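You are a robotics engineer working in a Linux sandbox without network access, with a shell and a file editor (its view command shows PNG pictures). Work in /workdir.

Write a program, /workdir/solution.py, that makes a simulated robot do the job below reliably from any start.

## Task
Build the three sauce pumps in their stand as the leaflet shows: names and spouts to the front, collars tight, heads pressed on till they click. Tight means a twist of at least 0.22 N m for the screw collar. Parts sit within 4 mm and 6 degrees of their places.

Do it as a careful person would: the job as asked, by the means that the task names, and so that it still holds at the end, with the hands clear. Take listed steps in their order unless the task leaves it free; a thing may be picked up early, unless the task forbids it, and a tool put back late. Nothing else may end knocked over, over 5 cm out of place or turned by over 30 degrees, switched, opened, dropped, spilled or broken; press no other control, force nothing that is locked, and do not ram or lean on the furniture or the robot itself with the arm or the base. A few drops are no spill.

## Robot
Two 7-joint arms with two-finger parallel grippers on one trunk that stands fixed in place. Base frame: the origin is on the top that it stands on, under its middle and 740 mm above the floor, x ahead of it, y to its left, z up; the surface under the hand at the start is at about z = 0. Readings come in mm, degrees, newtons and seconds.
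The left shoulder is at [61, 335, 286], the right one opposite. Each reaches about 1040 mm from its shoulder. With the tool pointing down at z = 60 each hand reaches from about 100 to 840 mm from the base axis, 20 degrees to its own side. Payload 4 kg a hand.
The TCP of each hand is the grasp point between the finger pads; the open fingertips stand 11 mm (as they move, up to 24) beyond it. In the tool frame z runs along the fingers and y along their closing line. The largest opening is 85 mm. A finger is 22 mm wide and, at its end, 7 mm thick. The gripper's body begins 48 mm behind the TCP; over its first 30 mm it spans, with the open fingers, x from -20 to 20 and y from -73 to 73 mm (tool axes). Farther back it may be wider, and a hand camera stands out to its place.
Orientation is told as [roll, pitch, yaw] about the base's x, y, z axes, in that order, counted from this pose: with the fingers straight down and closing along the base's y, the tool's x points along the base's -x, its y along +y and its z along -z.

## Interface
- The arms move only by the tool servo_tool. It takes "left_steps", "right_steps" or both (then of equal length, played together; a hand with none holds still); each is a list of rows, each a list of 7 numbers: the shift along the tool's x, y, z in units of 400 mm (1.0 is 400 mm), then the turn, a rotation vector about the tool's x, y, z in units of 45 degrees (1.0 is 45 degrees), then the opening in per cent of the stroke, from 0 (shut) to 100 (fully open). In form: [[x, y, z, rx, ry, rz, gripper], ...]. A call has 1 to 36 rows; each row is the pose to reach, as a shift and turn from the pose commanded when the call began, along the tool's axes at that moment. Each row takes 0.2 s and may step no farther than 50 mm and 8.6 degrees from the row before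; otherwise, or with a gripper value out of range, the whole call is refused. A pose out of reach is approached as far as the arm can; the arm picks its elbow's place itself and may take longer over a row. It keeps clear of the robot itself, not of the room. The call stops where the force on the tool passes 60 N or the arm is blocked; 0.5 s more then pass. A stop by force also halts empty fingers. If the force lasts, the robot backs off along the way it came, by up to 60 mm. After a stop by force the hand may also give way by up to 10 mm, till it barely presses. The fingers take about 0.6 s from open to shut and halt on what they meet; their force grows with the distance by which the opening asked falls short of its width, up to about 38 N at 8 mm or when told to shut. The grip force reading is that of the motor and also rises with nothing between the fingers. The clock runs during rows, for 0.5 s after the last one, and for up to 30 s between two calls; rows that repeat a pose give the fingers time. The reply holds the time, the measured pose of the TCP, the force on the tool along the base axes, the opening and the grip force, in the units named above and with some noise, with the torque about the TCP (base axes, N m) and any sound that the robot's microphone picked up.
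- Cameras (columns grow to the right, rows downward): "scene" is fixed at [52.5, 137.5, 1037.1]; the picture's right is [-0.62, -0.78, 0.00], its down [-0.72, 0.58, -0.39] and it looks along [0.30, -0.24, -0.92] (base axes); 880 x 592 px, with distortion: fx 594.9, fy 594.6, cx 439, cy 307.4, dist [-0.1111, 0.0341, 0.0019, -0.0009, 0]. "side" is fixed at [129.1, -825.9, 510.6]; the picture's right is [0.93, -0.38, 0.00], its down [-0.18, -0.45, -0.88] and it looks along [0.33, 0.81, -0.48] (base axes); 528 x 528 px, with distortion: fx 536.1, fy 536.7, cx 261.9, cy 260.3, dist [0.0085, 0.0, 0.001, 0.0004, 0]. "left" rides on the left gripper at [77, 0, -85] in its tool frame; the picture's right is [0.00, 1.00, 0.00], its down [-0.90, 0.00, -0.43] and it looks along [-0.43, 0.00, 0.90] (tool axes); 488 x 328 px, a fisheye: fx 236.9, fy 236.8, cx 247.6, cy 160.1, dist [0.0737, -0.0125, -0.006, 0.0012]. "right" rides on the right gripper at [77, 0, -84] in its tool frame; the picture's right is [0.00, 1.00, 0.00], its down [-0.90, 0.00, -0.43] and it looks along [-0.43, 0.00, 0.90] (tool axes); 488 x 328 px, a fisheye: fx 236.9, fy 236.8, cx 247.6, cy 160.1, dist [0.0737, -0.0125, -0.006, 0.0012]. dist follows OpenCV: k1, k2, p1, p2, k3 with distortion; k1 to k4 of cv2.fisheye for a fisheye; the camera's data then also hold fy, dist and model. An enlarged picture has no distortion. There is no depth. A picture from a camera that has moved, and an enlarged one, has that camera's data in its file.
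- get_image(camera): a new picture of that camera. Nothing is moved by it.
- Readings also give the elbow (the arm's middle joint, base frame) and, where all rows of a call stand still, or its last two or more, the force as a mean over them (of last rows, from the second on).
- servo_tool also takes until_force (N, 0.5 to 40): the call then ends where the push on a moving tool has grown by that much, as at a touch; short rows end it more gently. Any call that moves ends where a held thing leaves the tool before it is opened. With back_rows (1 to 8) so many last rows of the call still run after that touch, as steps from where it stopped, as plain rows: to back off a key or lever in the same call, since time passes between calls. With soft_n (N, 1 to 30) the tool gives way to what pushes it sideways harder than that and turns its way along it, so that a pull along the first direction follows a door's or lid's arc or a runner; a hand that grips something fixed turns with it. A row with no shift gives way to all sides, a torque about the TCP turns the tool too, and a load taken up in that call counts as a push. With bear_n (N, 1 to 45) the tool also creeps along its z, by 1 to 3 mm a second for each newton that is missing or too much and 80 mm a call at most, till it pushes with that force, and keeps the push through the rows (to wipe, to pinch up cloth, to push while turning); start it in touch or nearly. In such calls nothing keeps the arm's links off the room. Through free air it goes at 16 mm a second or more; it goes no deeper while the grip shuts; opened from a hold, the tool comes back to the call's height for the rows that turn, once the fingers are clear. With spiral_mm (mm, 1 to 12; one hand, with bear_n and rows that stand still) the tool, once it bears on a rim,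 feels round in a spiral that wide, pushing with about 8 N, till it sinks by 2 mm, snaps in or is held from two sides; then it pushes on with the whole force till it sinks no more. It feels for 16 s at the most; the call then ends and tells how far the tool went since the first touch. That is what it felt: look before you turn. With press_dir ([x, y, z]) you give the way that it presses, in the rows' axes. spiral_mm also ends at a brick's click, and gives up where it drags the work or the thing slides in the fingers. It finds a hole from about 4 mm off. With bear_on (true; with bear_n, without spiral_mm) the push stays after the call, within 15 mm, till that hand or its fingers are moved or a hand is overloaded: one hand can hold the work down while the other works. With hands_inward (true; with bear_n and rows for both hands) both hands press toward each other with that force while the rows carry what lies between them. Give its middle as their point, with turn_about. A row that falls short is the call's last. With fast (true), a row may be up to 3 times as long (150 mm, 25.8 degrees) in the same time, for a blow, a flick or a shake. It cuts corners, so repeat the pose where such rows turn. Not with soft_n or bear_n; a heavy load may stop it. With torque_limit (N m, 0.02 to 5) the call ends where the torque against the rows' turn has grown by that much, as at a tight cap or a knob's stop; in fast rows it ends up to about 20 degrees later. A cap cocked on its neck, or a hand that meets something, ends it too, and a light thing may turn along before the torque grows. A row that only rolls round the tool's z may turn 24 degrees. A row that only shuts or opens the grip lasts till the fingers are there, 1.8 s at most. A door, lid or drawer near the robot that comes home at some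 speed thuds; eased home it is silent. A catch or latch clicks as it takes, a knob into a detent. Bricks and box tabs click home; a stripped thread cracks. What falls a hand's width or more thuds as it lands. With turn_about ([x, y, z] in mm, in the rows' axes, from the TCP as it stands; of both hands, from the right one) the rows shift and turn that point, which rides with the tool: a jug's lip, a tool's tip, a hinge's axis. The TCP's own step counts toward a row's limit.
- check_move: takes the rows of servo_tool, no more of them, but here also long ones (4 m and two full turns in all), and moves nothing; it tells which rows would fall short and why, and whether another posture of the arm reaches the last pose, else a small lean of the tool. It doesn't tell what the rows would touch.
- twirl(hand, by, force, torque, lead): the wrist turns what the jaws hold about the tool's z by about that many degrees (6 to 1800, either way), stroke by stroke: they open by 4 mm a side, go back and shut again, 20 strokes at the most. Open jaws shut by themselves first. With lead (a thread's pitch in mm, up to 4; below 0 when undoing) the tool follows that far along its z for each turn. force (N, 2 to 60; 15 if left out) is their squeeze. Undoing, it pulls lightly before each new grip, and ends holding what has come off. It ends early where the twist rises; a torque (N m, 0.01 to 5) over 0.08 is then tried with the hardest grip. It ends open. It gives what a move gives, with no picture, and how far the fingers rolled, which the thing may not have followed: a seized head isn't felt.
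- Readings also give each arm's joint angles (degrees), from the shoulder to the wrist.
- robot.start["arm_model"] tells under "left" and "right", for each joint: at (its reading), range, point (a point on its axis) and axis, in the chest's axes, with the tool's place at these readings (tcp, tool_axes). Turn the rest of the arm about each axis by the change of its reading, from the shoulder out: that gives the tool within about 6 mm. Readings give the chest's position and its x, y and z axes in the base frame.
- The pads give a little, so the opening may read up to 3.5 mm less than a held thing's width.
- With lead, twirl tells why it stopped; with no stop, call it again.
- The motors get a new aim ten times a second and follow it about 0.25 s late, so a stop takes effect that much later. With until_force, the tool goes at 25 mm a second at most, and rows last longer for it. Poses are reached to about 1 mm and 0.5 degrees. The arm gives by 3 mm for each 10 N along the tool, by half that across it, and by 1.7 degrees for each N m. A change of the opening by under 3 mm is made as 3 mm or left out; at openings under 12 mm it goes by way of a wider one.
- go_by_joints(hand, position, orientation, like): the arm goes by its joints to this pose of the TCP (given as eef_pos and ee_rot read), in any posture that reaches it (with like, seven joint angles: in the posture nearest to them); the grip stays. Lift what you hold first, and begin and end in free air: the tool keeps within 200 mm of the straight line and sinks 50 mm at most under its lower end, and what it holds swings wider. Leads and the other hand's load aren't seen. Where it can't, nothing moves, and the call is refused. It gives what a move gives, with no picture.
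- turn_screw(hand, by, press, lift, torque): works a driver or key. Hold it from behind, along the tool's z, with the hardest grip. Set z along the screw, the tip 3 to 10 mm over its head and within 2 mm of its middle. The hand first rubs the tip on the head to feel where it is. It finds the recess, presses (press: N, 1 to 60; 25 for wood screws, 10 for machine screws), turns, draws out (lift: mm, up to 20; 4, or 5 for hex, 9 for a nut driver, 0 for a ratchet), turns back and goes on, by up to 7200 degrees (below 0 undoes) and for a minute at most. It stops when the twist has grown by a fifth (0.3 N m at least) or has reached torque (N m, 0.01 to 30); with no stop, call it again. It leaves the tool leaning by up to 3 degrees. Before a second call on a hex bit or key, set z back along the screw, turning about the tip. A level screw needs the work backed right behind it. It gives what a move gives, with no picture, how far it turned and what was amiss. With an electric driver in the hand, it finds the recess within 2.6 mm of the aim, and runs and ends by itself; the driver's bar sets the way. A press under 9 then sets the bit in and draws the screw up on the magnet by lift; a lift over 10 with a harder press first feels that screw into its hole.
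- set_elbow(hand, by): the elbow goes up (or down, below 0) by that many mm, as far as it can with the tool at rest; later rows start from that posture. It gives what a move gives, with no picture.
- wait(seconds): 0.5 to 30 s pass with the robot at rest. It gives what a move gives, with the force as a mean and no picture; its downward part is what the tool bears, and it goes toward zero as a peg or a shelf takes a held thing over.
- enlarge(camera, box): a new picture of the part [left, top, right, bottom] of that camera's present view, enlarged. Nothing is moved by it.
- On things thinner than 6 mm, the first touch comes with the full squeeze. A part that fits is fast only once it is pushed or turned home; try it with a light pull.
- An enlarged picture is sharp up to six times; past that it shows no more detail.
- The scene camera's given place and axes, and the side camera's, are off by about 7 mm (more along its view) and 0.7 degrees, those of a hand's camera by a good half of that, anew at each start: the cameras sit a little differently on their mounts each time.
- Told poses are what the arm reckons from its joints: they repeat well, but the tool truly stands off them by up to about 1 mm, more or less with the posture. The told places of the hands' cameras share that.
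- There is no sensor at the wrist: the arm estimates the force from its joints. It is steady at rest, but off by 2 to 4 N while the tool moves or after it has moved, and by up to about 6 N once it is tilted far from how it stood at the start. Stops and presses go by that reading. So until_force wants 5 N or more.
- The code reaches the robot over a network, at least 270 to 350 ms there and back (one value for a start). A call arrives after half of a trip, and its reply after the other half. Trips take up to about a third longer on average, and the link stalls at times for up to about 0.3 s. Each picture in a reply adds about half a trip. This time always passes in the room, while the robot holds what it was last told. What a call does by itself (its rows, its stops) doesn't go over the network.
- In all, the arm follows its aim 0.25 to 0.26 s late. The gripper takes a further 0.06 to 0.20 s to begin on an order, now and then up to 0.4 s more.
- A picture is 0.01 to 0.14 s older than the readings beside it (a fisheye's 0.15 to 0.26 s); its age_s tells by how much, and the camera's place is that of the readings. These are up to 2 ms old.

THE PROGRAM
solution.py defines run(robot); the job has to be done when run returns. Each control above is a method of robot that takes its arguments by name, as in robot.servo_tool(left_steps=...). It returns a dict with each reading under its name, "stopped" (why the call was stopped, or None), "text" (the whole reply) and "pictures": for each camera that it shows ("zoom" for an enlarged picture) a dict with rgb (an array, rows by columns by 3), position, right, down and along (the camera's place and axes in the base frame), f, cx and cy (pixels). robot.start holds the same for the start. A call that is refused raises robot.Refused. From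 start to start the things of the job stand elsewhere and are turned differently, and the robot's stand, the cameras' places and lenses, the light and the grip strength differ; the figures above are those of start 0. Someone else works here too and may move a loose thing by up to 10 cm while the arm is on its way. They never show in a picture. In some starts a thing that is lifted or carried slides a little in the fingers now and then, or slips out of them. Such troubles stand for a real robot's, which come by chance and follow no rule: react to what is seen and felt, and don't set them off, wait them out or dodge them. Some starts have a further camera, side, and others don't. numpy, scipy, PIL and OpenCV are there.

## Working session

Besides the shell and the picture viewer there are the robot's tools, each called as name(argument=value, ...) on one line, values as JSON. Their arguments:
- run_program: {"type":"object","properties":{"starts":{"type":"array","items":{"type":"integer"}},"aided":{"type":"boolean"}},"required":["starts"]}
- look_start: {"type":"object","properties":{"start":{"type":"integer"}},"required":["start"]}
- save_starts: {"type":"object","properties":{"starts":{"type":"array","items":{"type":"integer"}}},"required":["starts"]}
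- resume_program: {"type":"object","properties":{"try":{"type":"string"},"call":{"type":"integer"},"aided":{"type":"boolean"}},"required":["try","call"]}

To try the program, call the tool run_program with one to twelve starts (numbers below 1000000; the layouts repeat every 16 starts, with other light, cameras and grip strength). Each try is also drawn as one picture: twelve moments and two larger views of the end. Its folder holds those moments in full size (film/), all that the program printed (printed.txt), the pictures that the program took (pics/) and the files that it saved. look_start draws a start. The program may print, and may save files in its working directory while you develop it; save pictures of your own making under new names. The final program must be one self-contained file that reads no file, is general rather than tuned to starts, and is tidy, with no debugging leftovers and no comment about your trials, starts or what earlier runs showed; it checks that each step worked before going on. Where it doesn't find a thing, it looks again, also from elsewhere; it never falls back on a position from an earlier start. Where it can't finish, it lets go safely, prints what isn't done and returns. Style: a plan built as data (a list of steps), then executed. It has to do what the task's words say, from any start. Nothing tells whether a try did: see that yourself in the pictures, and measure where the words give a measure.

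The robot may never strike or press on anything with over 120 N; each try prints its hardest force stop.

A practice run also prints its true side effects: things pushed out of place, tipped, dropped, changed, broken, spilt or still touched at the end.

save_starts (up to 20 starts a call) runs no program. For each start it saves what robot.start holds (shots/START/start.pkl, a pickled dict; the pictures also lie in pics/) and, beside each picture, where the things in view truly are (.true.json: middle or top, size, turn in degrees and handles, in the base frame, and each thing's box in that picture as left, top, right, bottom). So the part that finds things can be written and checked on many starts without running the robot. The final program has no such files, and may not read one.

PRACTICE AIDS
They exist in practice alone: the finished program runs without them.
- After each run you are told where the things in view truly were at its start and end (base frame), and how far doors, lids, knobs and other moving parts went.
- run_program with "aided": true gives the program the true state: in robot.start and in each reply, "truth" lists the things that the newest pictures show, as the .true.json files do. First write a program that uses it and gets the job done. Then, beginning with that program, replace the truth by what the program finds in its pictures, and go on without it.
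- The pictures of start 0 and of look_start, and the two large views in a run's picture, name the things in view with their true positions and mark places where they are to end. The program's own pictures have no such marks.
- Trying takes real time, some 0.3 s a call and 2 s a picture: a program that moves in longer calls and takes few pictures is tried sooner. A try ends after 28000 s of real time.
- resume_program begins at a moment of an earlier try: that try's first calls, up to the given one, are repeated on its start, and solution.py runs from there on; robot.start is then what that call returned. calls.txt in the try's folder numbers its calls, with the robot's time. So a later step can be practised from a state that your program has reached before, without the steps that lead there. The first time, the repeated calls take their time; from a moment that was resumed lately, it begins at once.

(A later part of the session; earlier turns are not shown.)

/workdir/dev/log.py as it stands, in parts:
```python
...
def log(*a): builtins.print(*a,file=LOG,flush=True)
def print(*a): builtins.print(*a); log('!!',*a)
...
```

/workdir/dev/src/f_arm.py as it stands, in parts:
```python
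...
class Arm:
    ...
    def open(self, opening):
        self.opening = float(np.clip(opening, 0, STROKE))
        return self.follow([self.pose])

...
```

```bash
cd /workdir; for s in 64 78 72; do echo "== $s"; n=$(grep -n 'it stops' runs/017_start$s/log.txt | head -1 | cut -d: -f1); sed -n "$((n-24)),$((n+5))p" runs/017_start$s/log.txt | grep -v picture | sed 's/ q \[[^]]*\]//' | cut -c1-250; done
```

```text
== 64
  refit pick 1 True plunger [ 390.1 -285.2    5. ] yaw 77.2 lean 0.0 sc 0.82 | true-est [ 0.9 -0.8  0. ] dyaw 90 tilt 0 z [5.0, 55.0]
   #339 r pick servo 4  t 882 [ 388.9 -284.6   99.3] [  0.1  -0.2 -87.6] F [-0.6  0.9 -1.1] w 30.0 
  refit pick 2 True plunger [ 390.  -283.3    6.2] yaw 77.3 lean 2.3 sc 0.78 | true-est [ 0.9 -1.7 -1.2] dyaw 90 tilt 0 z [5.0, 55.0]
   #341 r pick/align servo 4 {'until_force': 8} t 886 [ 390.4 -285.2   79.8] [ -0.3   2.4 -87.7] F [ 0.3  0.1 -1.6] w 30.0 
   #342 r pick/align servo 1 {'until_force': 8} t 887 [ 390.8 -285.4   77.7] [ -0.2   2.4 -87.7] F [-0.8  0.6 -1.8] w 30.0 
   #343 r pick/align servo 1 {'until_force': 8} t 888 [ 390.3 -285.3   75.1] [  0.2   2.  -87.6] F [ 0.8  2.8 -0.8] w 30.0 
   #344 r pick/lower servo 7 {'until_force': 7} t 891 [ 389.8 -285.4   55.2] [  0.    2.6 -87.6] F [-0.7  1.7 -1. ] w 30.0 
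  -> 0.03759663498354371
   #345 r pick servo 1  t 892 [ 389.7 -285.3   55.1] [  0.    2.6 -87.7] F [-0.2  1.8 -1. ] w 12.0 
   #346 r set_in/peek servo 21  t 898 [435.9  20.4 176.5] [   0.    -0.2 -135.4] F [ 2.1  0.5 -2.6] w 12.0 
  refit set_in 1 True barrel [476.6  61.8  18. ] yaw -60.3 lean 0.1 sc 0.63 | true-est [ 1.4  0.3 -0. ] dyaw 91 tilt 0 z [18.0, 108.0]
   #348 r set_in servo 5  t 901 [476.2  61.8 180. ] [   0.    -0.2 -135.3] F [-0.3  0.8 -4.3] w 12.0 
  inhand False plunger [476.1  61.7 131.1] yaw 29.7 lean 0.2 sc 0.78 | true-est [ 0.8 -1.8 -1.1] dyaw 89 tilt 3 z [130.0, 181.0]
   #350 r set_in/align servo 3 {'until_force': 8} t 904 [476.5  61.6 168.3] [   0.    -0.2 -135.4] F [ 2.5 -0.4 -2.2] w 12.0 
   #351 r set_in/align servo 1 {'until_force': 8} t 905 [476.4  61.3 164.8] [  -0.1    0.5 -135.4] F [ 1.9  0.9 -1.8] w 12.0 
   #352 r set_in/lower servo 11 {'until_force': 7} t 908 [476.9  61.9 155.5] [  -0.1    0.5 -135.3] F [ 1.8  1.3 -0.7] w 12.0 stopped in row 7 (right hand): the force on the tool changed by as much as was asked; the commanded pose now lies on the row
  -> 18.56231415739458
  inhand False plunger [477.2  62.3 106.6] yaw 29.7 lean 0.5 sc 0.78 | true-est [ 0.9 -1.1 -0.6] dyaw 89 tilt 2 z [106.0, 156.0]
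   #354 r set_in servo 2 {'bear_n': 10, 'spiral_mm': 4, 'press_dir': [-0.008726535498373812, 0.0017452619091421204, 0.9999604000354535]} t 927 [480.7  64.6 149.4] [   0.1   -0.1 -136. ] F [-1.4 -0.3  5.7] w 12.0 
         ['the right tool went since the first touch: [3.3, 2.5, -6.0]']
!! steak plunger: it stops 12 mm over its seat
   #355 r set_in servo 1  t 928 [480.9  64.3 171.9] [   0.2   -0.1 -136.1] F [ 1.8  0.  -3.1] w 12.0 
   #356 r set_in/peek servo 5  t 930 [433.3  19.6 176.7] [  -0.2    0.3 -135.5] F [-0.4  1.9 -2.5] w 12.0 
  refit set_in 1 False barrel [476.6  61.8  18. ] yaw -60.3 lean 0.1 sc 0.63 | true-est [-42.6 -37.7  28. ] dyaw 95 tilt 8 z [43.0, 139.0]
  setback the barrel is not where it was
== 78
  way right cost 9 lean 0 turn 135
   #403 r pick/peek servo 17  t 1022 [ 477.8 -814.1  112.9] [  -0.3   -0.2 -132.4] F [ 0.2 -1.5  0. ] w 30.4 
  refit pick 1 True plunger [ 517.5 -769.3    5. ] yaw 92.8 lean 0.0 sc 0.80 | true-est [-0.5  0.3  0. ] dyaw 90 tilt 0 z [5.0, 55.0]
   #405 r pick servo 3  t 1025 [ 517.1 -769.3   99.5] [   0.     0.1 -132.1] F [ 0.3 -0.9 -0.5] w 30.4 
  refit pick 2 True plunger [ 517.5 -769.1    5. ] yaw 92.8 lean 0.0 sc 0.74 | true-est [-0.5  0.1  0. ] dyaw 90 tilt 0 z [5.0, 55.0]
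   #407 r pick/align servo 5 {'until_force': 8} t 1029 [ 516.8 -768.5   78.4] [  -0.1    0.2 -132.1] F [ 0.6 -1.   1.9] w 30.4 
   #408 r pick/align servo 1 {'until_force': 8} t 1030 [ 517.4 -769.7   76.2] [   0.4    0.1 -132.6] F [ 0.6 -0.8  1.2] w 30.4 
   #409 r pick/align servo 1 {'until_force': 8} t 1032 [ 517.7 -768.5   74.4] [  -0.2   -0.3 -132.1] F [ 0.7 -0.4  0.4] w 30.4 
   #410 r pick/align servo 1 {'until_force': 8} t 1032 [ 517.3 -769.1   72. ] [  -0.1    0.2 -132.1] F [ 1.3 -0.3  0.6] w 30.4 
   #411 r pick/lower servo 7 {'until_force': 7} t 1035 [ 517.5 -769.6   53.5] [  -0.1    0.2 -132.1] F [ 0.5 -1.   1.4] w 30.4 
  -> -0.49782604586020085
   #412 r pick servo 1  t 1036 [ 517.6 -769.3   54.2] [   0.1   -0.2 -132.2] F [-0.3 -0.9  1.5] w 11.6 
   #413 r set_in/peek servo 22  t 1042 [ 363.8 -574.6  177.3] [ -0.1   0.1 146.1] F [ 0.9 -0.8 -1.5] w 11.6 
  refit set_in 1 True barrel [ 414.2 -608.8   17.7] yaw -79.4 lean 0.1 sc 0.76 | true-est [-0.2 -0.2  0.3] dyaw -121 tilt 0 z [18.0, 108.0]
   #415 r set_in servo 5  t 1045 [ 413.7 -609.5  180.7] [ -0.1   0.1 146.1] F [-0.7  0.2 -1.3] w 11.6 
  inhand False plunger [ 413.9 -609.5  131.5] yaw 11.1 lean 0.1 sc 0.74 | true-est [-0.8 -0.5  0.5] dyaw 90 tilt 1 z [132.0, 182.0]
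   #417 r set_in/align servo 3 {'until_force': 8} t 1049 [ 414.1 -608.6  167.7] [ -0.2   0.  146.1] F [ 0.1 -0.9  0.6] w 11.6 
   #418 r set_in/align servo 1 {'until_force': 8} t 1050 [ 414.5 -608.6  165.5] [  0.3  -0.1 145.6] F [ 0.  -0.4  1. ] w 11.6 
   #419 r set_in/lower servo 11 {'until_force': 7} t 1052 [ 414.7 -608.8  153.7] [  0.3  -0.2 146.1] F [ 1.   0.  -3.8] w 11.6 stopped in row 7 (right hand): the force on the tool changed by as much as was asked; the commanded pose now lies on the ro
  -> 16.5
!! mustard plunger: it stops 16 mm over its seat
   #420 r set_in servo 1  t 1053 [ 414.1 -608.2  178. ] [  0.3  -0.1 146.1] F [ 1.5  0.2 -3.3] w 11.6 
   #421 r set_in/peek servo 5  t 1055 [ 365.3 -575.8  177.6] [ -0.3  -0.1 146.1] F [ 0.9 -1.1 -3.2] w 11.6 
  refit set_in 1 False barrel [ 414.2 -608.8   17.7] yaw -79.4 lean 0.1 sc 0.76 | true-est [-49.2  33.8  26.3] dyaw -121 tilt 1 z [44.0, 135.0]
  setback the barrel is not where it was
== 72
  refit pick 1 True plunger [ 396.2 -792.4    5. ] yaw 90.8 lean 0.0 sc 0.83 | true-est [-0.2 -0.6  0. ] dyaw 90 tilt 0 z [5.0, 55.0]
   #374 r pick servo 3  t 1000 [ 396.  -792.5   98.4] [ 0.1 -0.4 90.5] F [3.2 0.7 1.2] w 30.0 
  refit pick 2 True plunger [ 396.4 -792.4    5. ] yaw 90.8 lean 0.0 sc 0.70 | true-est [-0.4 -0.6  0. ] dyaw 90 tilt 0 z [5.0, 55.0]
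   #376 r pick/align servo 4 {'until_force': 8} t 1004 [ 396.7 -791.4   79.7] [ 0.   0.5 91. ] F [1.4 0.8 0.4] w 30.0 
   #377 r pick/align servo 1 {'until_force': 8} t 1005 [ 396.7 -792.9   75.6] [ 0.1 -0.2 91. ] F [1.4 1.4 1.1] w 30.0 
   #378 r pick/align servo 1 {'until_force': 8} t 1006 [ 395.9 -792.5   74.3] [ 0.1 -0.2 90.5] F [ 0.5 -0.2  1.6] w 30.0 
   #379 r pick/align servo 1 {'until_force': 8} t 1007 [ 396.6 -791.7   72.1] [-0.4  0.1 90.5] F [2.  0.6 1.2] w 30.0 
   #380 r pick/align servo 1 {'until_force': 8} t 1008 [ 396.2 -792.8   69.7] [ 0.4  0.2 91. ] F [ 1.6 -1.   1.2] w 30.0 
   #381 r pick/lower servo 6 {'until_force': 7} t 1010 [ 396.4 -792.2   54. ] [ 0.1 -0.2 91. ] F [1.9 2.1 1.9] w 30.0 
  -> 0.00217395413979915
   #382 r pick servo 1  t 1012 [ 396.4 -792.3   54.3] [ 0.1 -0.2 90.5] F [2.  1.  2.3] w 12.0 
   #383 r set_in/peek servo 27  t 1018 [ 383.1 -419.7  177.1] [  0.2   0.3 164.8] F [ 2.1  0.6 -1.2] w 12.0 
  refit set_in 1 True barrel [ 440.2 -436.3   18.2] yaw -15.5 lean 0.2 sc 0.62 | true-est [-0.2  0.2 -0.2] dyaw -24 tilt 0 z [18.0, 108.0]
   #385 r set_in servo 5  t 1022 [ 440.  -435.2  180.3] [ -0.1   0.  164.5] F [ 0.  -0.6 -2.7] w 12.0 
  inhand False plunger [ 440.1 -435.1  131. ] yaw 164.5 lean 0.1 sc 0.70 | true-est [-0.1  0.2 -0. ] dyaw 90 tilt 0 z [131.0, 181.0]
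   #387 r set_in/align servo 3 {'until_force': 8} t 1026 [ 440.4 -436.9  168.3] [ -0.1   0.  164.5] F [0.9 0.4 1.9] w 12.0 
   #388 r set_in/align servo 1 {'until_force': 8} t 1027 [ 439.2 -435.9  165.1] [ -0.1   0.  164.5] F [1.3 0.2 0.4] w 12.0 
   #389 r set_in/align servo 1 {'until_force': 8} t 1028 [ 441.2 -435.7  163.3] [ -0.1   0.  164.5] F [1.7 0.1 1.4] w 12.0 
   #390 r set_in/align servo 1 {'until_force': 8} t 1029 [ 440.5 -436.   161.5] [  0.2  -0.1 164.8] F [ 0.9 -0.5  0. ] w 12.0 
   #391 r set_in/lower servo 10 {'until_force': 7} t 1031 [ 440.4 -435.8  153.8] [  0.2  -0.1 164.8] F [ 2.4 -0.4 -1.4] w 12.0 stopped in row 5 (right hand): the force on the tool changed by as much as was asked; the commanded pose now lies on the ro
  -> 16.5
!! steak plunger: it stops 16 mm over its seat
   #392 r set_in servo 1  t 1032 [ 440.1 -436.4  178.5] [  0.2  -0.1 164.8] F [ 1.9 -0.7 -1.7] w 12.0 
   #393 r set_in/peek servo 5  t 1034 [ 382.4 -419.6  176.8] [  0.2   0.1 164.3] F [ 3.6  1.8 -2.5] w 12.0 
  refit set_in 1 False barrel [ 440.2 -436.3   18.2] yaw -15.5 lean 0.2 sc 0.62 | true-est [-57.2  16.2  22.8] dyaw -24 tilt 0 z [41.0, 131.0]
  setback the barrel is not where it was
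```

```bash
cd /workdir && python - <<'E'
import glob,re
for f in sorted(glob.glob('runs/01[2-7]_start*/log.txt')):
    step='';out={}
    L=open(f).read().split('\n')
    for i,l in enumerate(L):
        if l.startswith('==== STEP'): step=l.split()[3] if len(l.split())>4 else ''
        if l.startswith('  ->') and step in('plunger','head','collar','barrel'):
            prev=L[i-1] if L[i-1].startswith('   #') else L[i-2]
            tag=prev.split()[2]
            if tag.startswith('pick') or tag.startswith('put'): continue
            v=re.findall(r'-?\d+\.\d',l)
            out.setdefault(step,[]).append({'set_in/lower':'L','set_in/press':'P','push/lower':'l','push/press':'p'}.get(tag,tag)+v[0]+('*' if 'True' in l else ''))
    print(f[5:16],' | '.join(k[0]+': '+' '.join(v) for k,v in out.items() if k in ('plunger','head')))
E
```

```text
012_start16 
012_start17 
012_start19 
012_start20 
012_start22 
012_start23 
012_start24 
012_start25 
012_start28 
012_start30 
013_start2/ p: L16.8 P-2.5 l0.2 p-0.0 L20.7 P0.9 l0.0 p0.0 L14.2 P0.0 l0.1 p-0.0 | h: L6.9 P0.3* L6.3 P3.1 l4.0 p-0.2*
013_start7/ 
014_start64 
014_start65 
014_start67 
014_start68 
014_start7/ 
014_start72 
014_start73 
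014_start74 
014_start78 
014_start79 
015_start64 p: L14.0 P0.0 l0.1 p-0.3 L12.6 P0.5 l-0.1 p-0.1 L13.3 P0.4 l0.0 p-0.1 | h: L7.6 P0.1* L8.0 P0.6* L7.7 L-2.7 P-5.2 l-3.3 p-3.3 l-3.0 p-3.0 l-2.9 p-5.1 l-3.7 p-3.7
015_start65 p: L17.5 P-0.8 l-0.0 p-0.2 L17.1 P-0.8 l0.1 p-0.0 L12.8 P0.3 l0.0 p-0.2 | h: L7.7 P0.4* L7.0 L7.6 P-0.1* L8.0 P-0.5*
015_start67 p: L14.3 P0.4 l0.2 p0.0 L13.5 P0.4 l0.4 p0.2 L12.9 P0.4 l0.1 p-0.0 | h: L7.1 P0.4* L6.2 P5.1 l-3.1 p-3.1 l-2.8 p-4.9 l-3.5 p-3.5 l-3.4 p-3.4 l-3.1 p-3.1 l-3.2 p-3.2 l-2.7 p-4.9
015_start68 
015_start74 p: L16.5 P-0.6 l0.1 p-0.1 L7.3 P-1.6 l0.0 p-0.1 L16.3 P-0.3 l0.1 p-0.0 | h: L6.4 P0.1* L7.1 P-2.6* L7.4 P-1.4*
015_start78 p: L17.5 P0.6 l0.3 p0.1 L16.5 P0.1 l0.2 p-0.0 L16.0 P-3.7 l0.4 p0.2 | h: L7.5 P-0.8* L6.6 P6.0 l1.1 p0.8 L7.2 L-3.3 P-3.3 l-3.1 p-3.1 l-3.0 p-3.0 l-3.1 p-3.1 l-3.0 p-3.0 l-3.3 p-3.3 l-3.3 p-3.3
017_start64 p: L18.5
017_start67 p: L14.0 P0.4 l0.0 p-0.1 L14.0 P0.3 l0.2 p0.1 L16.2 P0.0 l0.1 p-0.0 | h: L7.2 P0.2* L8.0 P5.1 l4.0 p-0.3* L6.9 P0.3*
017_start68 p: L17.4 P0.3 l-0.2 p-0.3 L13.7 P0.5 l0.0 p-0.1 L13.6 P0.5 l0.4 p0.3 | h: L4.5 P3.3 l6.5 p-0.1* L6.9 P6.4 l6.2 p0.0* L7.2 P4.0 l4.1 p-0.2*
017_start7/ p: L17.8 P-0.9 l0.2 p-0.2 L13.4 P0.3 l0.0 p-0.1 L14.0 P0.1 l-0.1 p-0.2 | h: L6.8 P0.2* L7.1 P4.0 l3.5 p-0.3* L7.0 P0.5*
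017_start72 p: L16.5
017_start73 p: L14.0 P0.3 l0.1 p-0.1 L18.1 P0.4 l0.0 p-0.0 L13.2 P0.5 l-0.0 p-0.1 | h: L7.4 P6.7 l6.3 p-0.2* L6.5 P0.2* L7.0 P6.5 l6.0 p-0.6*
017_start74 p: L14.4 P-0.0 l-0.0 p-0.2 L7.2 P0.4 l0.0 p-0.1 L16.4 P0.8 l-0.0 p-0.2 | h: L6.5 P-0.0* L8.0 P0.6* L7.3 P4.0 l3.8 p-0.4*
017_start78 p: L16.9 P-0.5 l0.2 p-0.0 L17.4 P0.1 l0.2 p-0.0 L16.5
```

```bash
cd /workdir && for s in 67 73; do echo "== $s"; awk '/STEP steak plunger/,/STEP chili plunger/' runs/017_start$s/log.txt | grep -v picture | sed 's/ q \[[^]]*\]//' | cut -c1-200 | awk '/set_in\/lower/,0'; done
```

```text
== 67
   #341 r set_in/lower servo 10 {'until_force': 7} t 873 [425.1 -35.3 151.1] [   0.    -0.1 -134.5] F [ 1.  -1.3  1.5] w 12.2 stopped in row 7 (right hand): the force on the tool changed by as much as
  -> 14.0
   #342 r set_in/press servo 1  t 874 [424.9 -35.3 151.1] [   0.     0.1 -134.5] F [ 1.6 -1.7  4.8] w 12.2 
   #343 r set_in/press servo 1  t 875 [424.9 -35.1 150.6] [   0.1    0.1 -134.5] F [ 0.6 -2.7  9.5] w 12.2 
   #344 r set_in/press servo 1  t 876 [424.7 -35.1 149.4] [   0.     0.3 -134.5] F [ 1.4 -1.1  9.8] w 12.2 
   #345 r set_in/press servo 1  t 877 [424.6 -35.  147.3] [   0.     0.3 -134.5] F [ 1.4 -1.7 10.8] w 12.2 
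   #346 r set_in/press servo 1  t 878 [424.6 -35.1 144.5] [   0.     0.3 -134.5] F [ 0.9 -2.6 11.1] w 12.2 
   #347 r set_in/press servo 1  t 879 [424.7 -35.3 142.1] [   0.     0.4 -134.4] F [ 0.9 -0.6 10.8] w 12.2 
   #348 r set_in/press servo 1  t 880 [424.8 -35.5 139.2] [   0.     0.5 -134.4] F [ 0.9 -0.1 10.4] w 12.2 
   #349 r set_in/press servo 1  t 881 [425.  -35.2 137.5] [   0.     0.3 -134.5] F [ 1.4 -1.2 12.1] w 12.2 
   #350 r set_in/press servo 1  t 882 [425.1 -35.1 137.5] [   0.     0.3 -134.5] F [ 0.6 -2.2 15.7] w 12.2 
   #351 r set_in/press servo 1  t 883 [425.  -35.1 137.5] [   0.1    0.5 -134.5] F [ 0.8 -2.  20.4] w 12.2 
   #352 r set_in/press servo 2  t 884 [424.7 -35.  137.6] [   0.     0.1 -134.5] F [ 3.  -0.7  1.5] w 12.2 
  -> (np.float64(0.4000000000000057), False)
   #353 r set_in servo 1  t 885 [424.7 -35.1 137.5] [   0.     0.1 -134.5] F [ 2.3 -0.5  1. ] w 21.7 
   #354 r push servo 2  t 887 [424.4 -34.8 193.7] [   0.     0.2 -134.5] F [ 1.5 -1.6 -0.2] w 21.7 
   #355 r push servo 1  t 888 [424.4 -34.7 193.4] [   0.     0.1 -135. ] F [ 1.8 -1.3  0. ] w 0.0 
   #356 r push/align servo 2 {'until_force': 8} t 890 [425.1 -35.7 188. ] [   0.     0.2 -134.5] F [ 1.6 -0.9  1.2] w 0.0 
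   #357 r push/align servo 1 {'until_force': 8} t 891 [424.  -34.2 185.3] [   0.3   -0.3 -134.6] F [ 1.5 -1.6  1.4] w 0.0 
   #358 r push/align servo 1 {'until_force': 8} t 892 [425.5 -35.4 182.9] [  -0.1    0.  -134.9] F [ 2.  -1.4  0.9] w 0.0 
   #359 r push/align servo 1 {'until_force': 8} t 893 [424.6 -35.6 181.7] [   0.     0.  -134.9] F [ 2.  -1.3  1.2] w 0.0 
   #360 r push/align servo 1 {'until_force': 8} t 894 [424.6 -35.1 179. ] [   0.     0.  -134.5] F [ 1.4 -1.3  1.5] w 0.0 
   #361 r push/lower servo 7 {'until_force': 7} t 896 [425.4 -34.8 162.3] [  -0.1    0.  -135. ] F [ 0.8 -1.9  3.4] w 0.0 stopped in row 7 (right hand): the force on the tool changed by as much as was
  -> 0.06364791498327804
   #362 r push/press servo 1  t 897 [425.  -35.  162.3] [   0.     0.2 -135. ] F [ 2.3 -0.5  6.2] w 0.0 
   #363 r push/press servo 1  t 898 [425.4 -34.5 162.1] [  -0.1    0.2 -135. ] F [ 0.1 -2.  11.9] w 0.0 
   #364 r push/press servo 1  t 899 [425.3 -34.5 162.1] [   0.     0.3 -135. ] F [ 0.8 -1.8 15. ] w 0.0 
   #365 r push/press servo 1  t 900 [424.8 -34.7 162.4] [  -0.1    0.  -135. ] F [ 1.4 -1.3  3.2] w 0.0 
  -> (np.float64(-0.136352085016739), False)
   #366 r push servo 1  t 902 [425.2 -35.1 187.1] [   0.     0.1 -135. ] F [ 1.2 -2.3 -0.5] w 0.0 
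   #367 r check servo 1  t 903 [425.  -35.2 177.7] [  -0.1   -0.1 -135. ] F [ 1.2 -2.9  1.1] w 42.6 
   #369 r check/peek servo 3  t 905 [382.1 -77.9 198.7] [   0.     0.  -134.4] F [ 1.1 -1.1 -0.7] w 42.6 
  refit check 2 True plunger [424.7 -34.9  88. ] yaw 165.5 lean 0.1 sc 0.70 | true-est [-0.7 -0.   0. ] dyaw 91 tilt 0 z [88.0, 138.0]
  misfit [0.2 0.  0.1]
==== STEP chili plunger real 1545
== 73
   #344 r set_in/lower servo 9 {'until_force': 7} t 904 [ 482.6 -383.5  151. ] [ -0.2   0.4 179.5] F [ 1.2  1.9 -1.3] w 12.0 stopped in row 6 (right hand): the force on the tool changed by as much as 
  -> 14.0
   #345 r set_in/press servo 1  t 906 [ 482.7 -383.5  150.9] [ -0.2   0.4 179.5] F [0.1 2.1 2.8] w 12.0 
   #346 r set_in/press servo 1  t 907 [ 482.3 -383.6  150. ] [ -0.1   0.5 179.5] F [-1.1  0.1  7.1] w 12.0 
   #347 r set_in/press servo 1  t 908 [ 482.4 -383.7  148.2] [ -0.2   0.6 179.6] F [-1.6  2.8  8.4] w 12.0 
   #348 r set_in/press servo 1  t 909 [ 482.3 -383.5  145.8] [ -0.1   0.7 179.5] F [-1.2  0.4  7.1] w 12.0 
   #349 r set_in/press servo 1  t 910 [ 482.3 -383.5  143.5] [ -0.2   0.8 179.5] F [0.  2.2 6.7] w 12.0 
   #350 r set_in/press servo 1  t 911 [ 482.2 -383.6  141.2] [ -0.2   0.8 179.6] F [ 1.  -0.1  7.7] w 12.0 
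   #351 r set_in/press servo 1  t 912 [ 481.9 -383.9  139. ] [ -0.2   0.8 179.6] F [0.4 0.  9.4] w 12.0 
   #352 r set_in/press servo 1  t 914 [ 481.6 -384.2  137.4] [ -0.2   0.8 179.6] F [-0.2  0.2 10.6] w 12.0 
   #353 r set_in/press servo 1  t 915 [ 481.7 -384.2  137.4] [ -0.2   0.8 179.6] F [-1.8  0.5 16.8] w 12.0 
   #354 r set_in/press servo 1  t 916 [ 482.  -384.1  137.3] [ -0.1   0.8 179.6] F [-2.3  0.7 20.9] w 12.0 
   #355 r set_in/press servo 2  t 917 [ 481.9 -384.2  137.3] [ -0.2   0.5 179.5] F [ 1.9 -0.2 -1.2] w 12.0 
  -> (np.float64(0.30000000000001137), False)
   #356 r set_in servo 1  t 918 [ 481.9 -384.1  137.3] [ -0.2   0.4 179.5] F [ 1.2  0.  -1.1] w 20.7 
   #357 r push servo 3  t 920 [ 482.1 -383.6  193.5] [  0.2   0.1 179.5] F [-0.6  0.2 -2.1] w 20.7 
   #358 r push servo 1  t 921 [ 482.4 -383.1  193.1] [  0.2   0.  179.5] F [-0.6  0.4 -2. ] w 0.0 
   #359 r push/align servo 1 {'until_force': 8} t 923 [ 481.6 -383.7  188.3] [   0.    -0.5 -179.9] F [0.  1.1 0.2] w 0.0 
   #360 r push/align servo 1 {'until_force': 8} t 924 [ 482.5 -384.   185.7] [ -0.3   0.2 179.5] F [-0.7 -0.2  1.2] w 0.0 
   #361 r push/align servo 1 {'until_force': 8} t 925 [ 481.9 -383.5  182.9] [  0.2   0.  179.6] F [ 0.3 -0.8 -1.2] w 0.0 
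   #362 r push/lower servo 8 {'until_force': 7} t 928 [ 482.8 -383.   162.4] [  0.2   0.  179.6] F [-1.6  0.9  0.6] w 0.0 stopped in row 8 (right hand): the force on the tool changed by as much as was
  -> 0.16364791498327236
   #363 r push/press servo 1  t 929 [ 482.7 -383.   162.3] [  0.2   0.2 179.5] F [-1.1  0.4  3.3] w 0.0 
   #364 r push/press servo 1  t 930 [ 482.8 -383.4  162.2] [  0.2   0.3 179.6] F [-1.7  1.5  8.8] w 0.0 
   #365 r push/press servo 1  t 931 [ 483.  -383.4  162.1] [  0.3   0.4 179.6] F [-2.9  2.  12.9] w 0.0 
   #366 r push/press servo 1  t 932 [ 482.5 -383.3  162.3] [  0.2   0.  179.6] F [-1.8 -0.2  0.1] w 0.0 
  -> (np.float64(-0.136352085016739), False)
   #367 r push servo 1  t 933 [ 482.3 -383.5  186.9] [  0.2   0.1 179.5] F [ 0.7 -0.6 -2.5] w 0.0 
   #368 r check servo 1  t 935 [ 482.5 -383.6  177.5] [  0.2   0.  179.5] F [ 0.1 -0.5 -0.8] w 42.4 
   #370 r check/peek servo 3  t 937 [ 421.1 -383.3  198.4] [ -0.3   0.3 180. ] F [-1.2 -0.9 -2.4] w 42.4 
  refit check 2 True plunger [ 482.8 -384.4   88. ] yaw 119.5 lean 0.5 sc 0.76 | true-est [-0.6  0.4  0. ] dyaw 90 tilt 1 z [88.0, 139.0]
  misfit [1.1 0.  0.5]
==== STEP chili plunger real 1572
```

```bash
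cd /workdir && for s in 67 68 7; do echo "== $s"; awk '/STEP drip pan/,0' runs/017_start$s/log.txt | grep -v picture | cut -c1-230 | head -$([ $s = 68 ] && echo 75 || echo 24) | grep -v 'align'; done
```

```text
== 67
==== STEP drip pan real 2227
   #598 l pick/peek servo 10  t 1306 [ 175.7 -216.2   93.4] [   0.    -0.1 -160.1] F [-0.5  0.7  0.3] w 20.9 q [ 84  46  10  80  -9  56 -91] 
  refit pick 1 True pan [ 151.6 -204.8    0. ] yaw 109.9 lean 0.0 sc 0.77 | true-est [-0.6 -0.2  0. ] dyaw -180 tilt 0 z [0.0, 18.0]
   #600 l handy_way/pick servo 2  t 1308 [ 199.4 -205.7   76.7] [  -0.1   -0.3 -160.2] F [-0.2 -0.4 -0.1] w 20.9 q [ 81  46  10  81  -9  53 -88] 
  refit pick 2 True pan [ 151.6 -205.     0. ] yaw 109.9 lean 0.0 sc 0.76 | true-est [-0.6 -0.   0. ] dyaw -180 tilt 0 z [0.0, 18.0]
   #607 l pick/lower servo 6 {'until_force': 7} t 1317 [ 198.9 -207.4   31.9] [   0.1    0.3 -160.2] F [ 0.1 -0.2  1.9] w 20.9 q [ 81  50  10  83 -10  48 -88] 
  -> -0.4607008325386488
   #608 l handy_way/pick servo 1  t 1318 [ 198.7 -207.2   32.8] [  -0.1    0.3 -160.2] F [0.  0.4 3.9] w 3.0 q [ 81  50  10  82 -10  48 -88] 
  setback the left arm finds no clear way
!! drip pan: the left arm finds no clear way
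  setback the left arm finds no clear way
!! drip pan: the left arm finds no clear way
  setback the left arm finds no clear way
!! drip pan: the left arm finds no clear way
  setback the left arm finds no clear way
!! drip pan: the left arm finds no clear way
  setback the left arm finds no clear way
!! drip pan: the left arm finds no clear way
  setback the left arm finds no clear way
== 68
==== STEP drip pan real 2426
   #673 l pick/peek servo 16  t 1355 [242.5 -41.8  93. ] [ 0.1  0.  80. ] F [-0.4  0.4  0. ] w 21.6 q [ 57  32  -9 110   8  39  29] 
  refit pick 1 True pan [222.4 -54.7   0. ] yaw 169.8 lean 0.0 sc 0.82 | true-est [-0.4  1.7  0. ] dyaw 0 tilt 0 z [0.0, 18.0]
   #675 l handy_way/pick servo 3  t 1357 [ 232.4 -100.8   76.4] [ 0.1 -0.2 79.6] F [0.9 0.7 1.5] w 21.6 q [ 63  38  -8 101   7  42  26] 
  refit pick 2 True pan [222.5 -54.9   0. ] yaw 169.8 lean 0.0 sc 0.82 | true-est [-0.5  1.9  0. ] dyaw 0 tilt 0 z [0.0, 18.0]
   #679 l pick/lower servo 8 {'until_force': 7} t 1363 [ 232.9 -101.1   31.9] [ 0.1  0.  80.1] F [-1.1  1.7 -0.2] w 21.6 q [ 64  42  -7 102   8  36  25] 
  -> -0.4607008325386488
   #680 l handy_way/pick servo 1  t 1364 [ 232.7 -101.1   33.2] [-0.3  0.  80.1] F [0.9 2.3 2.7] w 3.2 q [ 64  42  -6 102   8  36  25] 
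  setback it slipped from the fingers
!! drip pan: it slipped from the fingers
   #682 l seek/overview servo 19  t 1371 [ 191.3 -117.   229.9] [ -0.1   0.  -23.6] F [ 0.3 -0.8  0.4] w 84.9 q [ 46  32 -44  88  23  70 110] 
   #683 l seek/overview set_e  {'by': 300} t 1373 [ 191.3 -117.4  230.2] [ -0.1   0.  -23.4] F [-0.3  0.8  0.4] w 84.9 q [ 59  27 -22  88  10  67 121] 
   #686 l seek/overview servo 10  t 1377 [ 191.  -117.   230.2] [ 0.1 -0.1 56.4] F [0.2 1.  1.3] w 84.9 q [71 25 -3 89  2 66 49] 
   #689 l seek/overview servo 18  t 1382 [ 191.2 -118.1  229.5] [   0.     0.1 -163.6] F [1.7 1.  0.6] w 84.9 q [ 93  27  29  90 -14  68 -78] 
  seek pan [216. -69.   0.] yaw 172.6 lean 0.0 sc 0.68 | true-est [0. 1. 0.] dyaw -1 tilt 0 z [0.0, 18.0]
   #692 l peek/park servo 25  t 1419 [375.8 611.2 318.8] [  0.2   0.2 131.7] F [ 0.8  0.8 -0.5] w 84.9 q [-13  18  41  86 -12  80 102] 
   #693 l peek/park set_e  {'by': 300} t 1421 [376.  610.9 318.9] [  0.1   0.2 131.7] F [1.7 1.1 0.8] w 84.9 q [-28  16  18  86  -5  79  95] 
   #694 r pick/peek servo 23  t 1427 [ 357.4 -183.4  185.4] [   0.3   -0.1 -159.1] F [0.9 0.5 0.7] w 21.2 q [  4  15 -27 117   9  51 -15] 
   #695 r pick/peek servo 9  t 1429 [231.7 -87.5  91.8] [  0.   -0.2 -97.4] F [ 1.6 -0.4 -0.1] w 21.2 q [ 27  26 -36 130  28  32  -2] 
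   #696 r pick/peek set_e  {'by': 300} t 1431 [231.8 -87.8  92.1] [  0.   -0.1 -97.4] F [ 1.7  0.5 -1.4] w 21.2 q [ 32  24 -29 130  23  30   4] 
  refit pick 1 True pan [215.7 -68.3   0. ] yaw 172.2 lean 0.0 sc 0.79 | true-est [0.3 0.3 0. ] dyaw -0 tilt 0 z [0.0, 18.0]
   #698 r handy_way/pick servo 3  t 1433 [239.8 -26.6  76.7] [ -0.2  -0.2 -97.8] F [0.9 1.4 0.6] w 21.2 q [ 40  31 -26 121  24  33  -1] 
  refit pick 2 True pan [215.7 -68.7   0. ] yaw 172.2 lean 0.0 sc 0.78 | true-est [0.3 0.7 0. ] dyaw -0 tilt 0 z [0.0, 18.0]
   #702 r pick/lower servo 8 {'until_force': 7} t 1439 [240.9 -27.9  32.9] [ -0.2   0.1 -97.8] F [ 0.7  2.5 -0.8] w 21.2 q [ 44  36 -20 124  29  25  -5] 
  -> 0.5392991674613512
   #703 r handy_way/pick servo 1  t 1440 [240.1 -26.9  33.9] [ -0.3   0.1 -97.8] F [1.  2.3 1. ] w 3.2 q [ 44  36 -21 124  29  25  -5] 
   #704 r handy_way/put_down servo 8  t 1442 [238.6  89.4  63.1] [   0.2   -0.1 -120.2] F [ 0.9  0.4 -0.9] w 2.8 q [ 55  40 -18 103  18  40 -23] 
  inhand True pan [200.4  59.8  25.3] yaw 149.9 lean 0.2 sc 0.78 | true-est [ 0.6 -0.8  3.7] dyaw 0 tilt 3 z [28.0, 48.0]
   #711 r put_down/lower servo 5 {'until_force': 7} t 1450 [238.3  90.3  34.6] [   0.     0.1 -120. ] F [ 0.7  0.6 -0.1] w 2.8 q [ 56  43 -16 104  19  36 -24] stopped in row 5 (right hand): the force on the tool changed by as much
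  -> -3.173130232772543
   #712 r handy_way/put_down servo 1  t 1452 [238.3  90.1  34.1] [   0.     0.2 -120.1] F [0.4 1.  0.7] w 12.0 q [ 56  43 -16 104  19  36 -24] 
   #713 r handy_way/put_down servo 2  t 1453 [238.3  90.1  79.4] [   0.     0.2 -120.1] F [ 1.6  1.4 -0.7] w 12.0 q [ 55  38 -18 102  17  42 -22] 
   #714 r peek/park servo 22  t 1464 [ 405.4 -473.8  186.8] [-0.1 -0.1 84.1] F [2.  0.8 0.6] w 12.0 q [ -3  18  26 111 -10  53 -63] 
   #715 r peek/park servo 8  t 1466 [ 356.8 -627.7  318.5] [ 0.  -0.1 45. ] F [-0.1  0.4  0.1] w 12.0 q [-16  17  40  87 -11  80 -78] 
   #716 r peek/park set_e  {'by': 300} t 1468 [ 357.7 -627.8  318.3] [ 0.1 -0.1 45.1] F [ 0.1  2.  -0.2] w 12.0 q [-39  16   9  86  -2  78 -87] 
   #717 l pick/peek servo 25  t 1474 [193.7  13.1  90. ] [   0.     0.2 -119.7] F [0.7 1.  1.2] w 21.2 q [  80   26   18  124  -14   33 -113] 
  refit pick 1 True pan [199.   57.9  -3.3] yaw 149.8 lean 0.1 sc 0.76 | true-est [2.  3.2 3.3] dyaw 0 tilt 0 z [0.0, 18.0]
   #719 l handy_way/pick servo 2  t 1476 [192.6  10.3  74.1] [   0.     0.1 -120.3] F [1.4 0.5 1.4] w 21.2 q [  80   28   16  124  -15   30 -112] 
  refit pick 2 True pan [198.7  57.2  -3.3] yaw 149.7 lean 0.1 sc 0.77 | true-est [2.3 3.8 3.3] dyaw 0 tilt 0 z [0.0, 18.0]
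   #723 l pick/lower servo 8 {'until_force': 7} t 1482 [192.6  10.4  28.8] [   0.     0.1 -120.3] F [0.  1.6 0.3] w 21.2 q [  76   35   12  126  -19   22 -108] 
  -> -0.2321212033555149
   #724 l handy_way/pick servo 1  t 1484 [192.5  10.1  30. ] [  -0.2    0.1 -120.1] F [0.5 1.9 2.6] w 3.2 q [  76   34   12  126  -19   22 -108] 
   #725 l handy_way/put_down servo 35  t 1492 [242.1 -83.6 149.5] [-0.2  0.1 82.1] F [ 1.   1.1 -0.9] w 2.8 q [ 55  30 -16  99  10  52  22] 
   #726 l handy_way/put_down servo 5  t 1494 [184.4 -92.8  63.2] [-0.2  0.2 59.8] F [0.8 0.7 0.5] w 2.8 q [ 61  38 -18 106  18  38  30] 
  inhand True pan [ 178.1 -139.9   22.2] yaw -30.3 lean 0.3 sc 0.77 | true-est [-3.1 -3.1  3.8] dyaw 0 tilt 8 z [10.0, 60.0]
   #731 l put_down/lower servo 7 {'until_force': 7} t 1500 [186.2 -93.2  33.5] [ 0.2  0.2 60.4] F [-0.1 -0.3  2.6] w 2.8 q [ 62  42 -17 107  19  34  29] 
  -> -7.6846273951374044
   #732 l handy_way/put_down servo 1  t 1501 [186.2 -92.3  31.6] [ 0.3 -0.4 60.4] F [-1.   0.7  0.6] w 12.0 q [ 62  42 -16 106  20  35  29] 
   #733 l handy_way/put_down servo 2  t 1502 [185.5 -93.   77.3] [ 0.3 -0.6 60.4] F [-0.3 -0.7  1.3] w 12.0 q [ 61  37 -19 104  18  42  30] 
  way left cost 67 lean 0 turn 90
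   #734 l pick/peek servo 3  t 1504 [217.  -40.5  86.6] [ 0.  0. 60.] F [ 0.7  1.3 -0.2] w 20.7 q [ 52  33 -20 112  18  38  36] 
  refit pick 1 True pan [ 179.7 -140.9   -7.6] yaw -29.9 lean 0.3 sc 0.77 | true-est [-2.7 -2.1  7.6] dyaw 1 tilt 0 z [0.0, 18.0]
   #736 l pick servo 3  t 1506 [185.3 -94.1  71.1] [ 0.2  0.2 60.1] F [0.9 0.5 0.8] w 20.7 q [ 60  38 -19 105  18  40  30] 
  refit pick 2 True pan [ 180.2 -142.1   -7.6] yaw -29.5 lean 0.3 sc 0.78 | true-est [-3.2 -0.9  7.6] dyaw 0 tilt 0 z [0.0, 18.0]
   #740 l pick/lower servo 8 {'until_force': 7} t 1512 [186.  -95.1  28.3] [ 0.2  0.  60.6] F [0.9 2.1 4.5] w 20.7 q [ 62  43 -17 106  20  34  28] 
  -> 1.7010457016801759
   #741 l pick servo 1  t 1513 [187.  -95.7  29.1] [-0.2  0.  60.6] F [1.4 2.  3.7] w 3.2 q [ 62  42 -17 106  20  34  28] 
   #742 l set_in/peek servo 17  t 1518 [313.1  67.4 192.6] [ 0.4 -0.4 82.8] F [0.3 2.2 0. ] w 2.8 q [ 31  17 -18 110   6  54  44] 
  refit set_in 1 True stand [380.2 -46.4   0. ] yaw 172.9 lean 0.0 sc 0.68 | true-est [-0.2  1.4  0. ] dyaw 0 tilt 0 z [0.0, 26.0]
== 7
==== STEP drip pan real 2253
   #572 r pick/peek servo 12  t 1265 [ 250.8 -470.6  106.7] [  0.4 -12.1  94.4] F [-1.   1.2 -1.7] w 21.6 q [-26  19  26 133 -22  42 -16] 
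  refit pick 1 True pan [ 231.9 -482.3    0. ] yaw 3.8 lean 0.0 sc 0.64 | true-est [-0.9  1.3  0. ] dyaw 179 tilt 0 z [0.0, 18.0]
   #574 r handy_way/pick servo 3  t 1268 [ 253.6 -530.    80.5] [  0.1 -11.7  94.1] F [-1.3 -0.4 -1.7] w 21.6 q [-34  27  25 127 -26  41  -7] 
  refit pick 2 True pan [ 231.4 -482.5    0. ] yaw 3.4 lean 0.0 sc 0.69 | true-est [-0.4  1.5  0. ] dyaw 180 tilt 0 z [0.0, 18.0]
   #578 r pick/lower servo 8 {'until_force': 7} t 1274 [ 252.3 -529.6   34.3] [ -0.2 -12.2  93.6] F [-1.6 -1.9 -2.3] w 21.6 q [-39  34  19 129 -32  33   0] 
  -> 0.18461032946294154
   #579 r handy_way/pick servo 1  t 1276 [ 251.9 -530.1   34.6] [ -0.1 -12.2  93.6] F [-1.8 -1.4  0.7] w 3.2 q [-39  34  20 129 -32  33   0] 
   #580 r handy_way/put_down servo 31  t 1284 [ 410.2 -182.1   63.9] [  0.  -12.  179.7] F [-0.4 -0.4 -2.1] w 2.8 q [ 18  37  -2 106  -4  48 -17] 
  inhand False pan [ 361.3 -200.2   29.3] yaw 89.7 lean 0.0 sc 0.69 | true-est [-0.3  0.2 -1.3] dyaw -180 tilt 3 z [27.0, 48.0]
   #587 r put_down/lower servo 5 {'until_force': 7} t 1294 [ 409.1 -181.5   34.7] [   0.3  -12.1 -179.9] F [-1.2 -0.9 -1.3] w 3.2 q [ 18  41  -2 107  -3  43 -17] stopped in row 5 (right hand): the force on the tool changed by as m
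  -> 0.09999999999995168
   #588 r handy_way/put_down servo 1  t 1296 [ 409.1 -181.5   34.6] [   0.4  -12.1 -179.9] F [-0.8 -0.8 -2.7] w 12.0 q [ 18  41  -2 107  -3  43 -17] 
   #589 r handy_way/put_down servo 2  t 1297 [ 409.  -181.7   79.4] [   0.3  -12.  -179.9] F [-1.  -1.9 -2. ] w 12.0 q [ 18  36  -2 106  -3  50 -18] 
   #590 r pick/peek servo 3  t 1305 [ 343.4 -181.6   92.9] [  0.1   0.2 180. ] F [-0.6  0.4 -2.4] w 20.9 q [ 28  23   0 127   0  30 -28] 
  refit pick 1 True pan [ 360.4 -199.5    0.3] yaw 90.0 lean 0.3 sc 0.65 | true-est [-0.4 -0.5 -0.3] dyaw 180 tilt 0 z [0.0, 18.0]
   #592 r handy_way/pick servo 3  t 1308 [ 405.6 -181.5   76.3] [  0.2  -0.7 179.9] F [ 0.4 -1.8 -2. ] w 20.9 q [ 23  30   0 117   0  33 -23] 
```

```bash
cd /workdir && for s in 73 74; do echo "== $s"; awk '/STEP drip pan/,0' runs/017_start$s/log.txt | grep -v '^   #' | cut -c1-170 | head -16; done; grep 'kit' runs/017_start73/log.txt | cut -c1-80; awk '/STEP drip pan/,0' runs/017_start74/log.txt | grep -v picture | tail -22 | cut -c1-220
```

```text
== 73
==== STEP drip pan real 2295
  refit pick 1 True pan [ 216.6 -473.3    0. ] yaw 121.8 lean 0.0 sc 0.72 | true-est [-0.6  0.3  0. ] dyaw -180 tilt 0 z [0.0, 18.0]
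  refit pick 2 True pan [ 216.2 -473.4    0. ] yaw 121.8 lean 0.0 sc 0.70 | true-est [-0.2  0.4  0. ] dyaw -180 tilt 0 z [0.0, 18.0]
  -> 0.37128933561019295
  inhand True pan [ 360.2 -199.1   23.4] yaw 119.7 lean 0.3 sc 0.70 | true-est [ 0.8 -1.9  4.6] dyaw -180 tilt 3 z [27.0, 47.0]
  -> -5.2723490986739705
  refit pick 1 True pan [ 364.5 -196.8   -5.1] yaw 119.6 lean 0.4 sc 0.72 | true-est [-3.6 -4.2  5.1] dyaw -180 tilt 0 z [0.0, 18.0]
  refit pick 2 True pan [ 362.3 -197.2   -5.1] yaw 119.3 lean 0.4 sc 0.75 | true-est [-1.4 -3.8  5.1] dyaw -179 tilt 0 z [0.0, 18.0]
  -> 0.7311025602587122
  inhand True pan [ 362.2 -202.5   29.3] yaw -149.8 lean 0.4 sc 0.75 | true-est [ 1.8 -0.5  3.7] dyaw 180 tilt 3 z [32.0, 53.0]
  -> -3.063871090804149
  refit pick 1 True pan [ 357.7 -197.    -3.2] yaw -150.2 lean 0.2 sc 0.71 | true-est [ 3.3 -4.   3.2] dyaw -180 tilt 0 z [0.0, 18.0]
  refit pick 2 True pan [ 358.1 -195.1   -3.2] yaw -150.6 lean 0.2 sc 0.73 | true-est [ 2.9 -5.9  3.2] dyaw -179 tilt 0 z [0.0, 18.0]
  -> -0.5064765793198553
  inhand False pan [ 359.6 -200.1   29.7] yaw -149.9 lean 0.4 sc 0.73 | true-est [ 4.5 -5.9  3.3] dyaw 180 tilt 4 z [31.0, 54.0]
  -> -2.052337892249767
== 74
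==== STEP drip pan real 2147
  refit pick 1 True pan [ 172.2 -402.2    0. ] yaw 2.6 lean 0.0 sc 0.63 | true-est [-0.2 -0.8  0. ] dyaw 0 tilt 0 z [0.0, 18.0]
  refit pick 2 True pan [ 172.6 -401.     0. ] yaw 2.7 lean 0.0 sc 0.65 | true-est [-0.6 -2.   0. ] dyaw 0 tilt 0 z [0.0, 18.0]
  -> 0.07128933561018869
  inhand True pan [ 240.1 -159.    28.4] yaw 119.7 lean 0.5 sc 0.65 | true-est [1.  1.1 2.6] dyaw 0 tilt 3 z [29.0, 51.0]
  -> -2.571374660971898
  refit pick 1 True pan [ 239.4 -159.9   -2.5] yaw 120.0 lean 0.6 sc 0.73 | true-est [2.6 0.8 2.5] dyaw 0 tilt 0 z [0.0, 18.0]
  refit pick 2 True pan [ 239.9 -159.5   -2.5] yaw 120.0 lean 0.6 sc 0.69 | true-est [2.2 0.5 2.5] dyaw -0 tilt 0 z [0.0, 18.0]
  -> 0.12201799200390084
  inhand False pan [ 399.9 -100.1   27.8] yaw 29.9 lean 0.3 sc 0.69 | true-est [ 0.1 -1.9  3.2] dyaw 0 tilt 3 z [30.0, 50.0]
  -> -2.4812640118226525
  refit pick 1 True pan [397.5 -99.1  -2.6] yaw 29.5 lean 0.2 sc 0.69 | true-est [ 2.6 -3.   2.6] dyaw 1 tilt 0 z [0.0, 18.0]
  refit pick 2 True pan [397.7 -96.8  -2.6] yaw 29.5 lean 0.2 sc 0.68 | true-est [ 2.3 -5.2  2.6] dyaw 1 tilt 0 z [0.0, 18.0]
  -> 0.1214482523209881
  inhand False pan [399.4 -99.5  29.2] yaw 30.1 lean 0.3 sc 0.68 | true-est [ 2.6 -5.5  2.8] dyaw -0 tilt 3 z [31.0, 52.0]
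  -> -1.9815443381854365
kit stand [ 456.2 -471.7    0. ] yaw 179.8 lean 0.0 sc 0.70 | true-est [-0.2  0.
kit leaflet [ 544.3 -476.7    0. ] yaw 179.6 lean 0.0 sc 0.64
kit pan [ 216.4 -472.1    0. ] yaw 121.9 lean 0.0 sc 0.66 | true-est [-0.4 -0.9 
kit chili [ 449.9 -242.4    0. ] yaw 3.6 lean 0.0 sc 0.58 | true-est [ 0.1 -0.6 
kit mustard [ 563.6 -179.7    0. ] yaw 24.3 lean 0.0 sc 0.60 | true-est [-0.6  0
kit steak [566.9 -67.8   0. ] yaw 65.2 lean 0.0 sc 0.54 | true-est [ 0.1 -0.2  0
kit barrel rack [ 417.9 -800.4    0. ] yaw 89.9 lean 0.0 sc 0.84
kit plunger rack [ 388.8 -704.6    0. ] yaw 87.9 lean 0.0 sc 0.65
kit collar [ 383.3 -104.6    0. ] yaw -0.0 lean 0.0 sc 0.77 | true-est [ 0.7 -1.
kit collar [ 332.8 -275.1    0. ] yaw 0.0 lean 0.0 sc 0.66 | true-est [ 1.2 -1.9
kit collar [ 190.4 -240.5    0. ] yaw 0.0 lean 0.0 sc 0.66 | true-est [ 0.6 -1.5
kit barrel [ 600.8 -759.7    0. ] yaw 0.0 lean 0.0 sc 0.76 | true-est [-0.8  1.7
kit barrel [ 126.7 -656.5    0. ] yaw 0.0 lean 0.0 sc 0.73 | true-est [0.3 0.5 0
kit barrel [ 519.2 -749.9    0. ] yaw 0.0 lean 0.0 sc 0.71 | true-est [-0.2  0.9
kit head [ 397. -642.    0.] yaw 176.3 lean 0.0 sc 0.67 | true-est [-0.1  0.4  0
kit head [ 506.6 -640.9    0. ] yaw -171.9 lean 0.0 sc 0.64 | true-est [-109.8  
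kit head [ 259.1 -662.     0. ] yaw 155.4 lean 0.0 sc 0.64 | true-est [-0.3  1. 
kit plunger [ 453.8 -707.     5. ] yaw 87.9 lean 0.0 sc 0.49 | true-est [0.2 1. 
kit plunger [ 387.7 -704.4    5. ] yaw 87.9 lean 0.0 sc 0.55 | true-est [0.3 0.4
kit plunger [ 322. -702.    5.] yaw 87.9 lean 0.0 sc 0.65 | true-est [0. 1. 0.] 
   #958 l put_down/lower servo 5 {'until_force': 7} t 2118 [ 363.6 -143.    36. ] [  -0.2   24.1 -149.8] F [0.2 1.  3.6] w 3.1 q [  84   56   25   79    4   51 -101] 
  -> -5.761468441244659
   #959 l handy_way/put_down servo 1  t 2120 [ 363.5 -142.9   35.9] [  -0.4   24.1 -149.9] F [-1.   1.5 -0.4] w 12.1 q [  83   56   25   79    4   52 -100] 
   #960 l handy_way/put_down servo 2  t 2121 [ 363.3 -142.6   78.6] [  -0.2   24.  -149.9] F [ 0.7  1.5 -1.1] w 12.1 q [ 84  52  26  78   4  56 -99] 
   #961 l pick/peek servo 22  t 2137 [470.2 -80.4 129.9] [-10.  -22.   55.6] F [ 1.   3.2 -1.7] w 20.7 q [ 51  46 -12  77  37  63  48] 
   #962 l pick/peek servo 4  t 2138 [486.1 -70.9 113.9] [ -0.1 -24.1  30.1] F [0.2 0.3 1.2] w 20.7 q [ 47  48 -16  78  42  62  70] 
  refit pick 1 True pan [395.5 -99.2  -5.6] yaw -60.5 lean 0.2 sc 0.57 | true-est [ 6.5 -0.8  5.6] dyaw 1 tilt 0 z [0.0, 18.0]
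   #964 l handy_way/pick servo 3  t 2140 [434.8 -97.9  74.1] [  0.5 -24.3  29.6] F [1.4 1.  0. ] w 20.7 q [ 53  51 -15  80  43  60  62] 
  refit pick 2 True pan [398.3 -98.8  -1.6] yaw -59.8 lean 2.7 sc 0.68 | true-est [ 3.7 -0.8  1.6] dyaw 1 tilt 0 z [0.0, 18.0]
   #966 l pick/align servo 4 {'until_force': 8} t 2143 [437.5 -99.6  57.7] [  2.7 -24.9  28.7] F [-0.9  1.  -1.2] w 20.7 q [ 54  54 -15  78  43  62  63] 
   #967 l pick/align servo 1 {'until_force': 8} t 2144 [437.3 -99.6  56.2] [  2.4 -25.3  29.3] F [-0.2  0.5  0.7] w 20.7 q [ 54  54 -14  78  43  61  62] 
   #968 l pick/align servo 1 {'until_force': 8} t 2145 [437.7 -98.7  51.9] [  2.4 -25.3  29.4] F [-1.2  1.2 -0.1] w 20.7 q [ 54  54 -14  78  43  61  61] 
   #969 l pick/align servo 1 {'until_force': 8} t 2146 [436.7 -99.1  51.6] [  3.1 -25.2  28.5] F [1.9 1.4 2.2] w 20.7 q [ 54  54 -14  78  43  62  62] 
   #970 l pick/align servo 1 {'until_force': 8} t 2147 [438.2 -99.1  49.2] [  2.7 -24.9  29.2] F [1.3 1.5 1.8] w 20.7 q [ 54  54 -14  78  43  61  62] 
   #971 l pick/lower servo 6 {'until_force': 7} t 2149 [436.6 -99.1  33.2] [  2.4 -25.3  28.8] F [0.5 1.4 0. ] w 20.7 q [ 55  56 -14  78  44  59  60] 
  -> 0.13615036374652334
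   #972 l handy_way/pick servo 1  t 2150 [436.7 -99.1  33.2] [  2.4 -25.3  28.9] F [0.5 1.5 0.1] w 2.7 q [ 55  56 -14  78  44  59  60] 
  setback it slipped from the fingers
!! drip pan: it slipped from the fingers
   #974 l park servo 27  t 2160 [372.5 611.1 320.9] [ -0.1   0.1 132. ] F [ 1.6  0.5 -1.8] w 0.0 q [-32  15  13  86  -4  79  94] 
!! Not done: drip pan
end real 3212 cpu 528 mem 317
```

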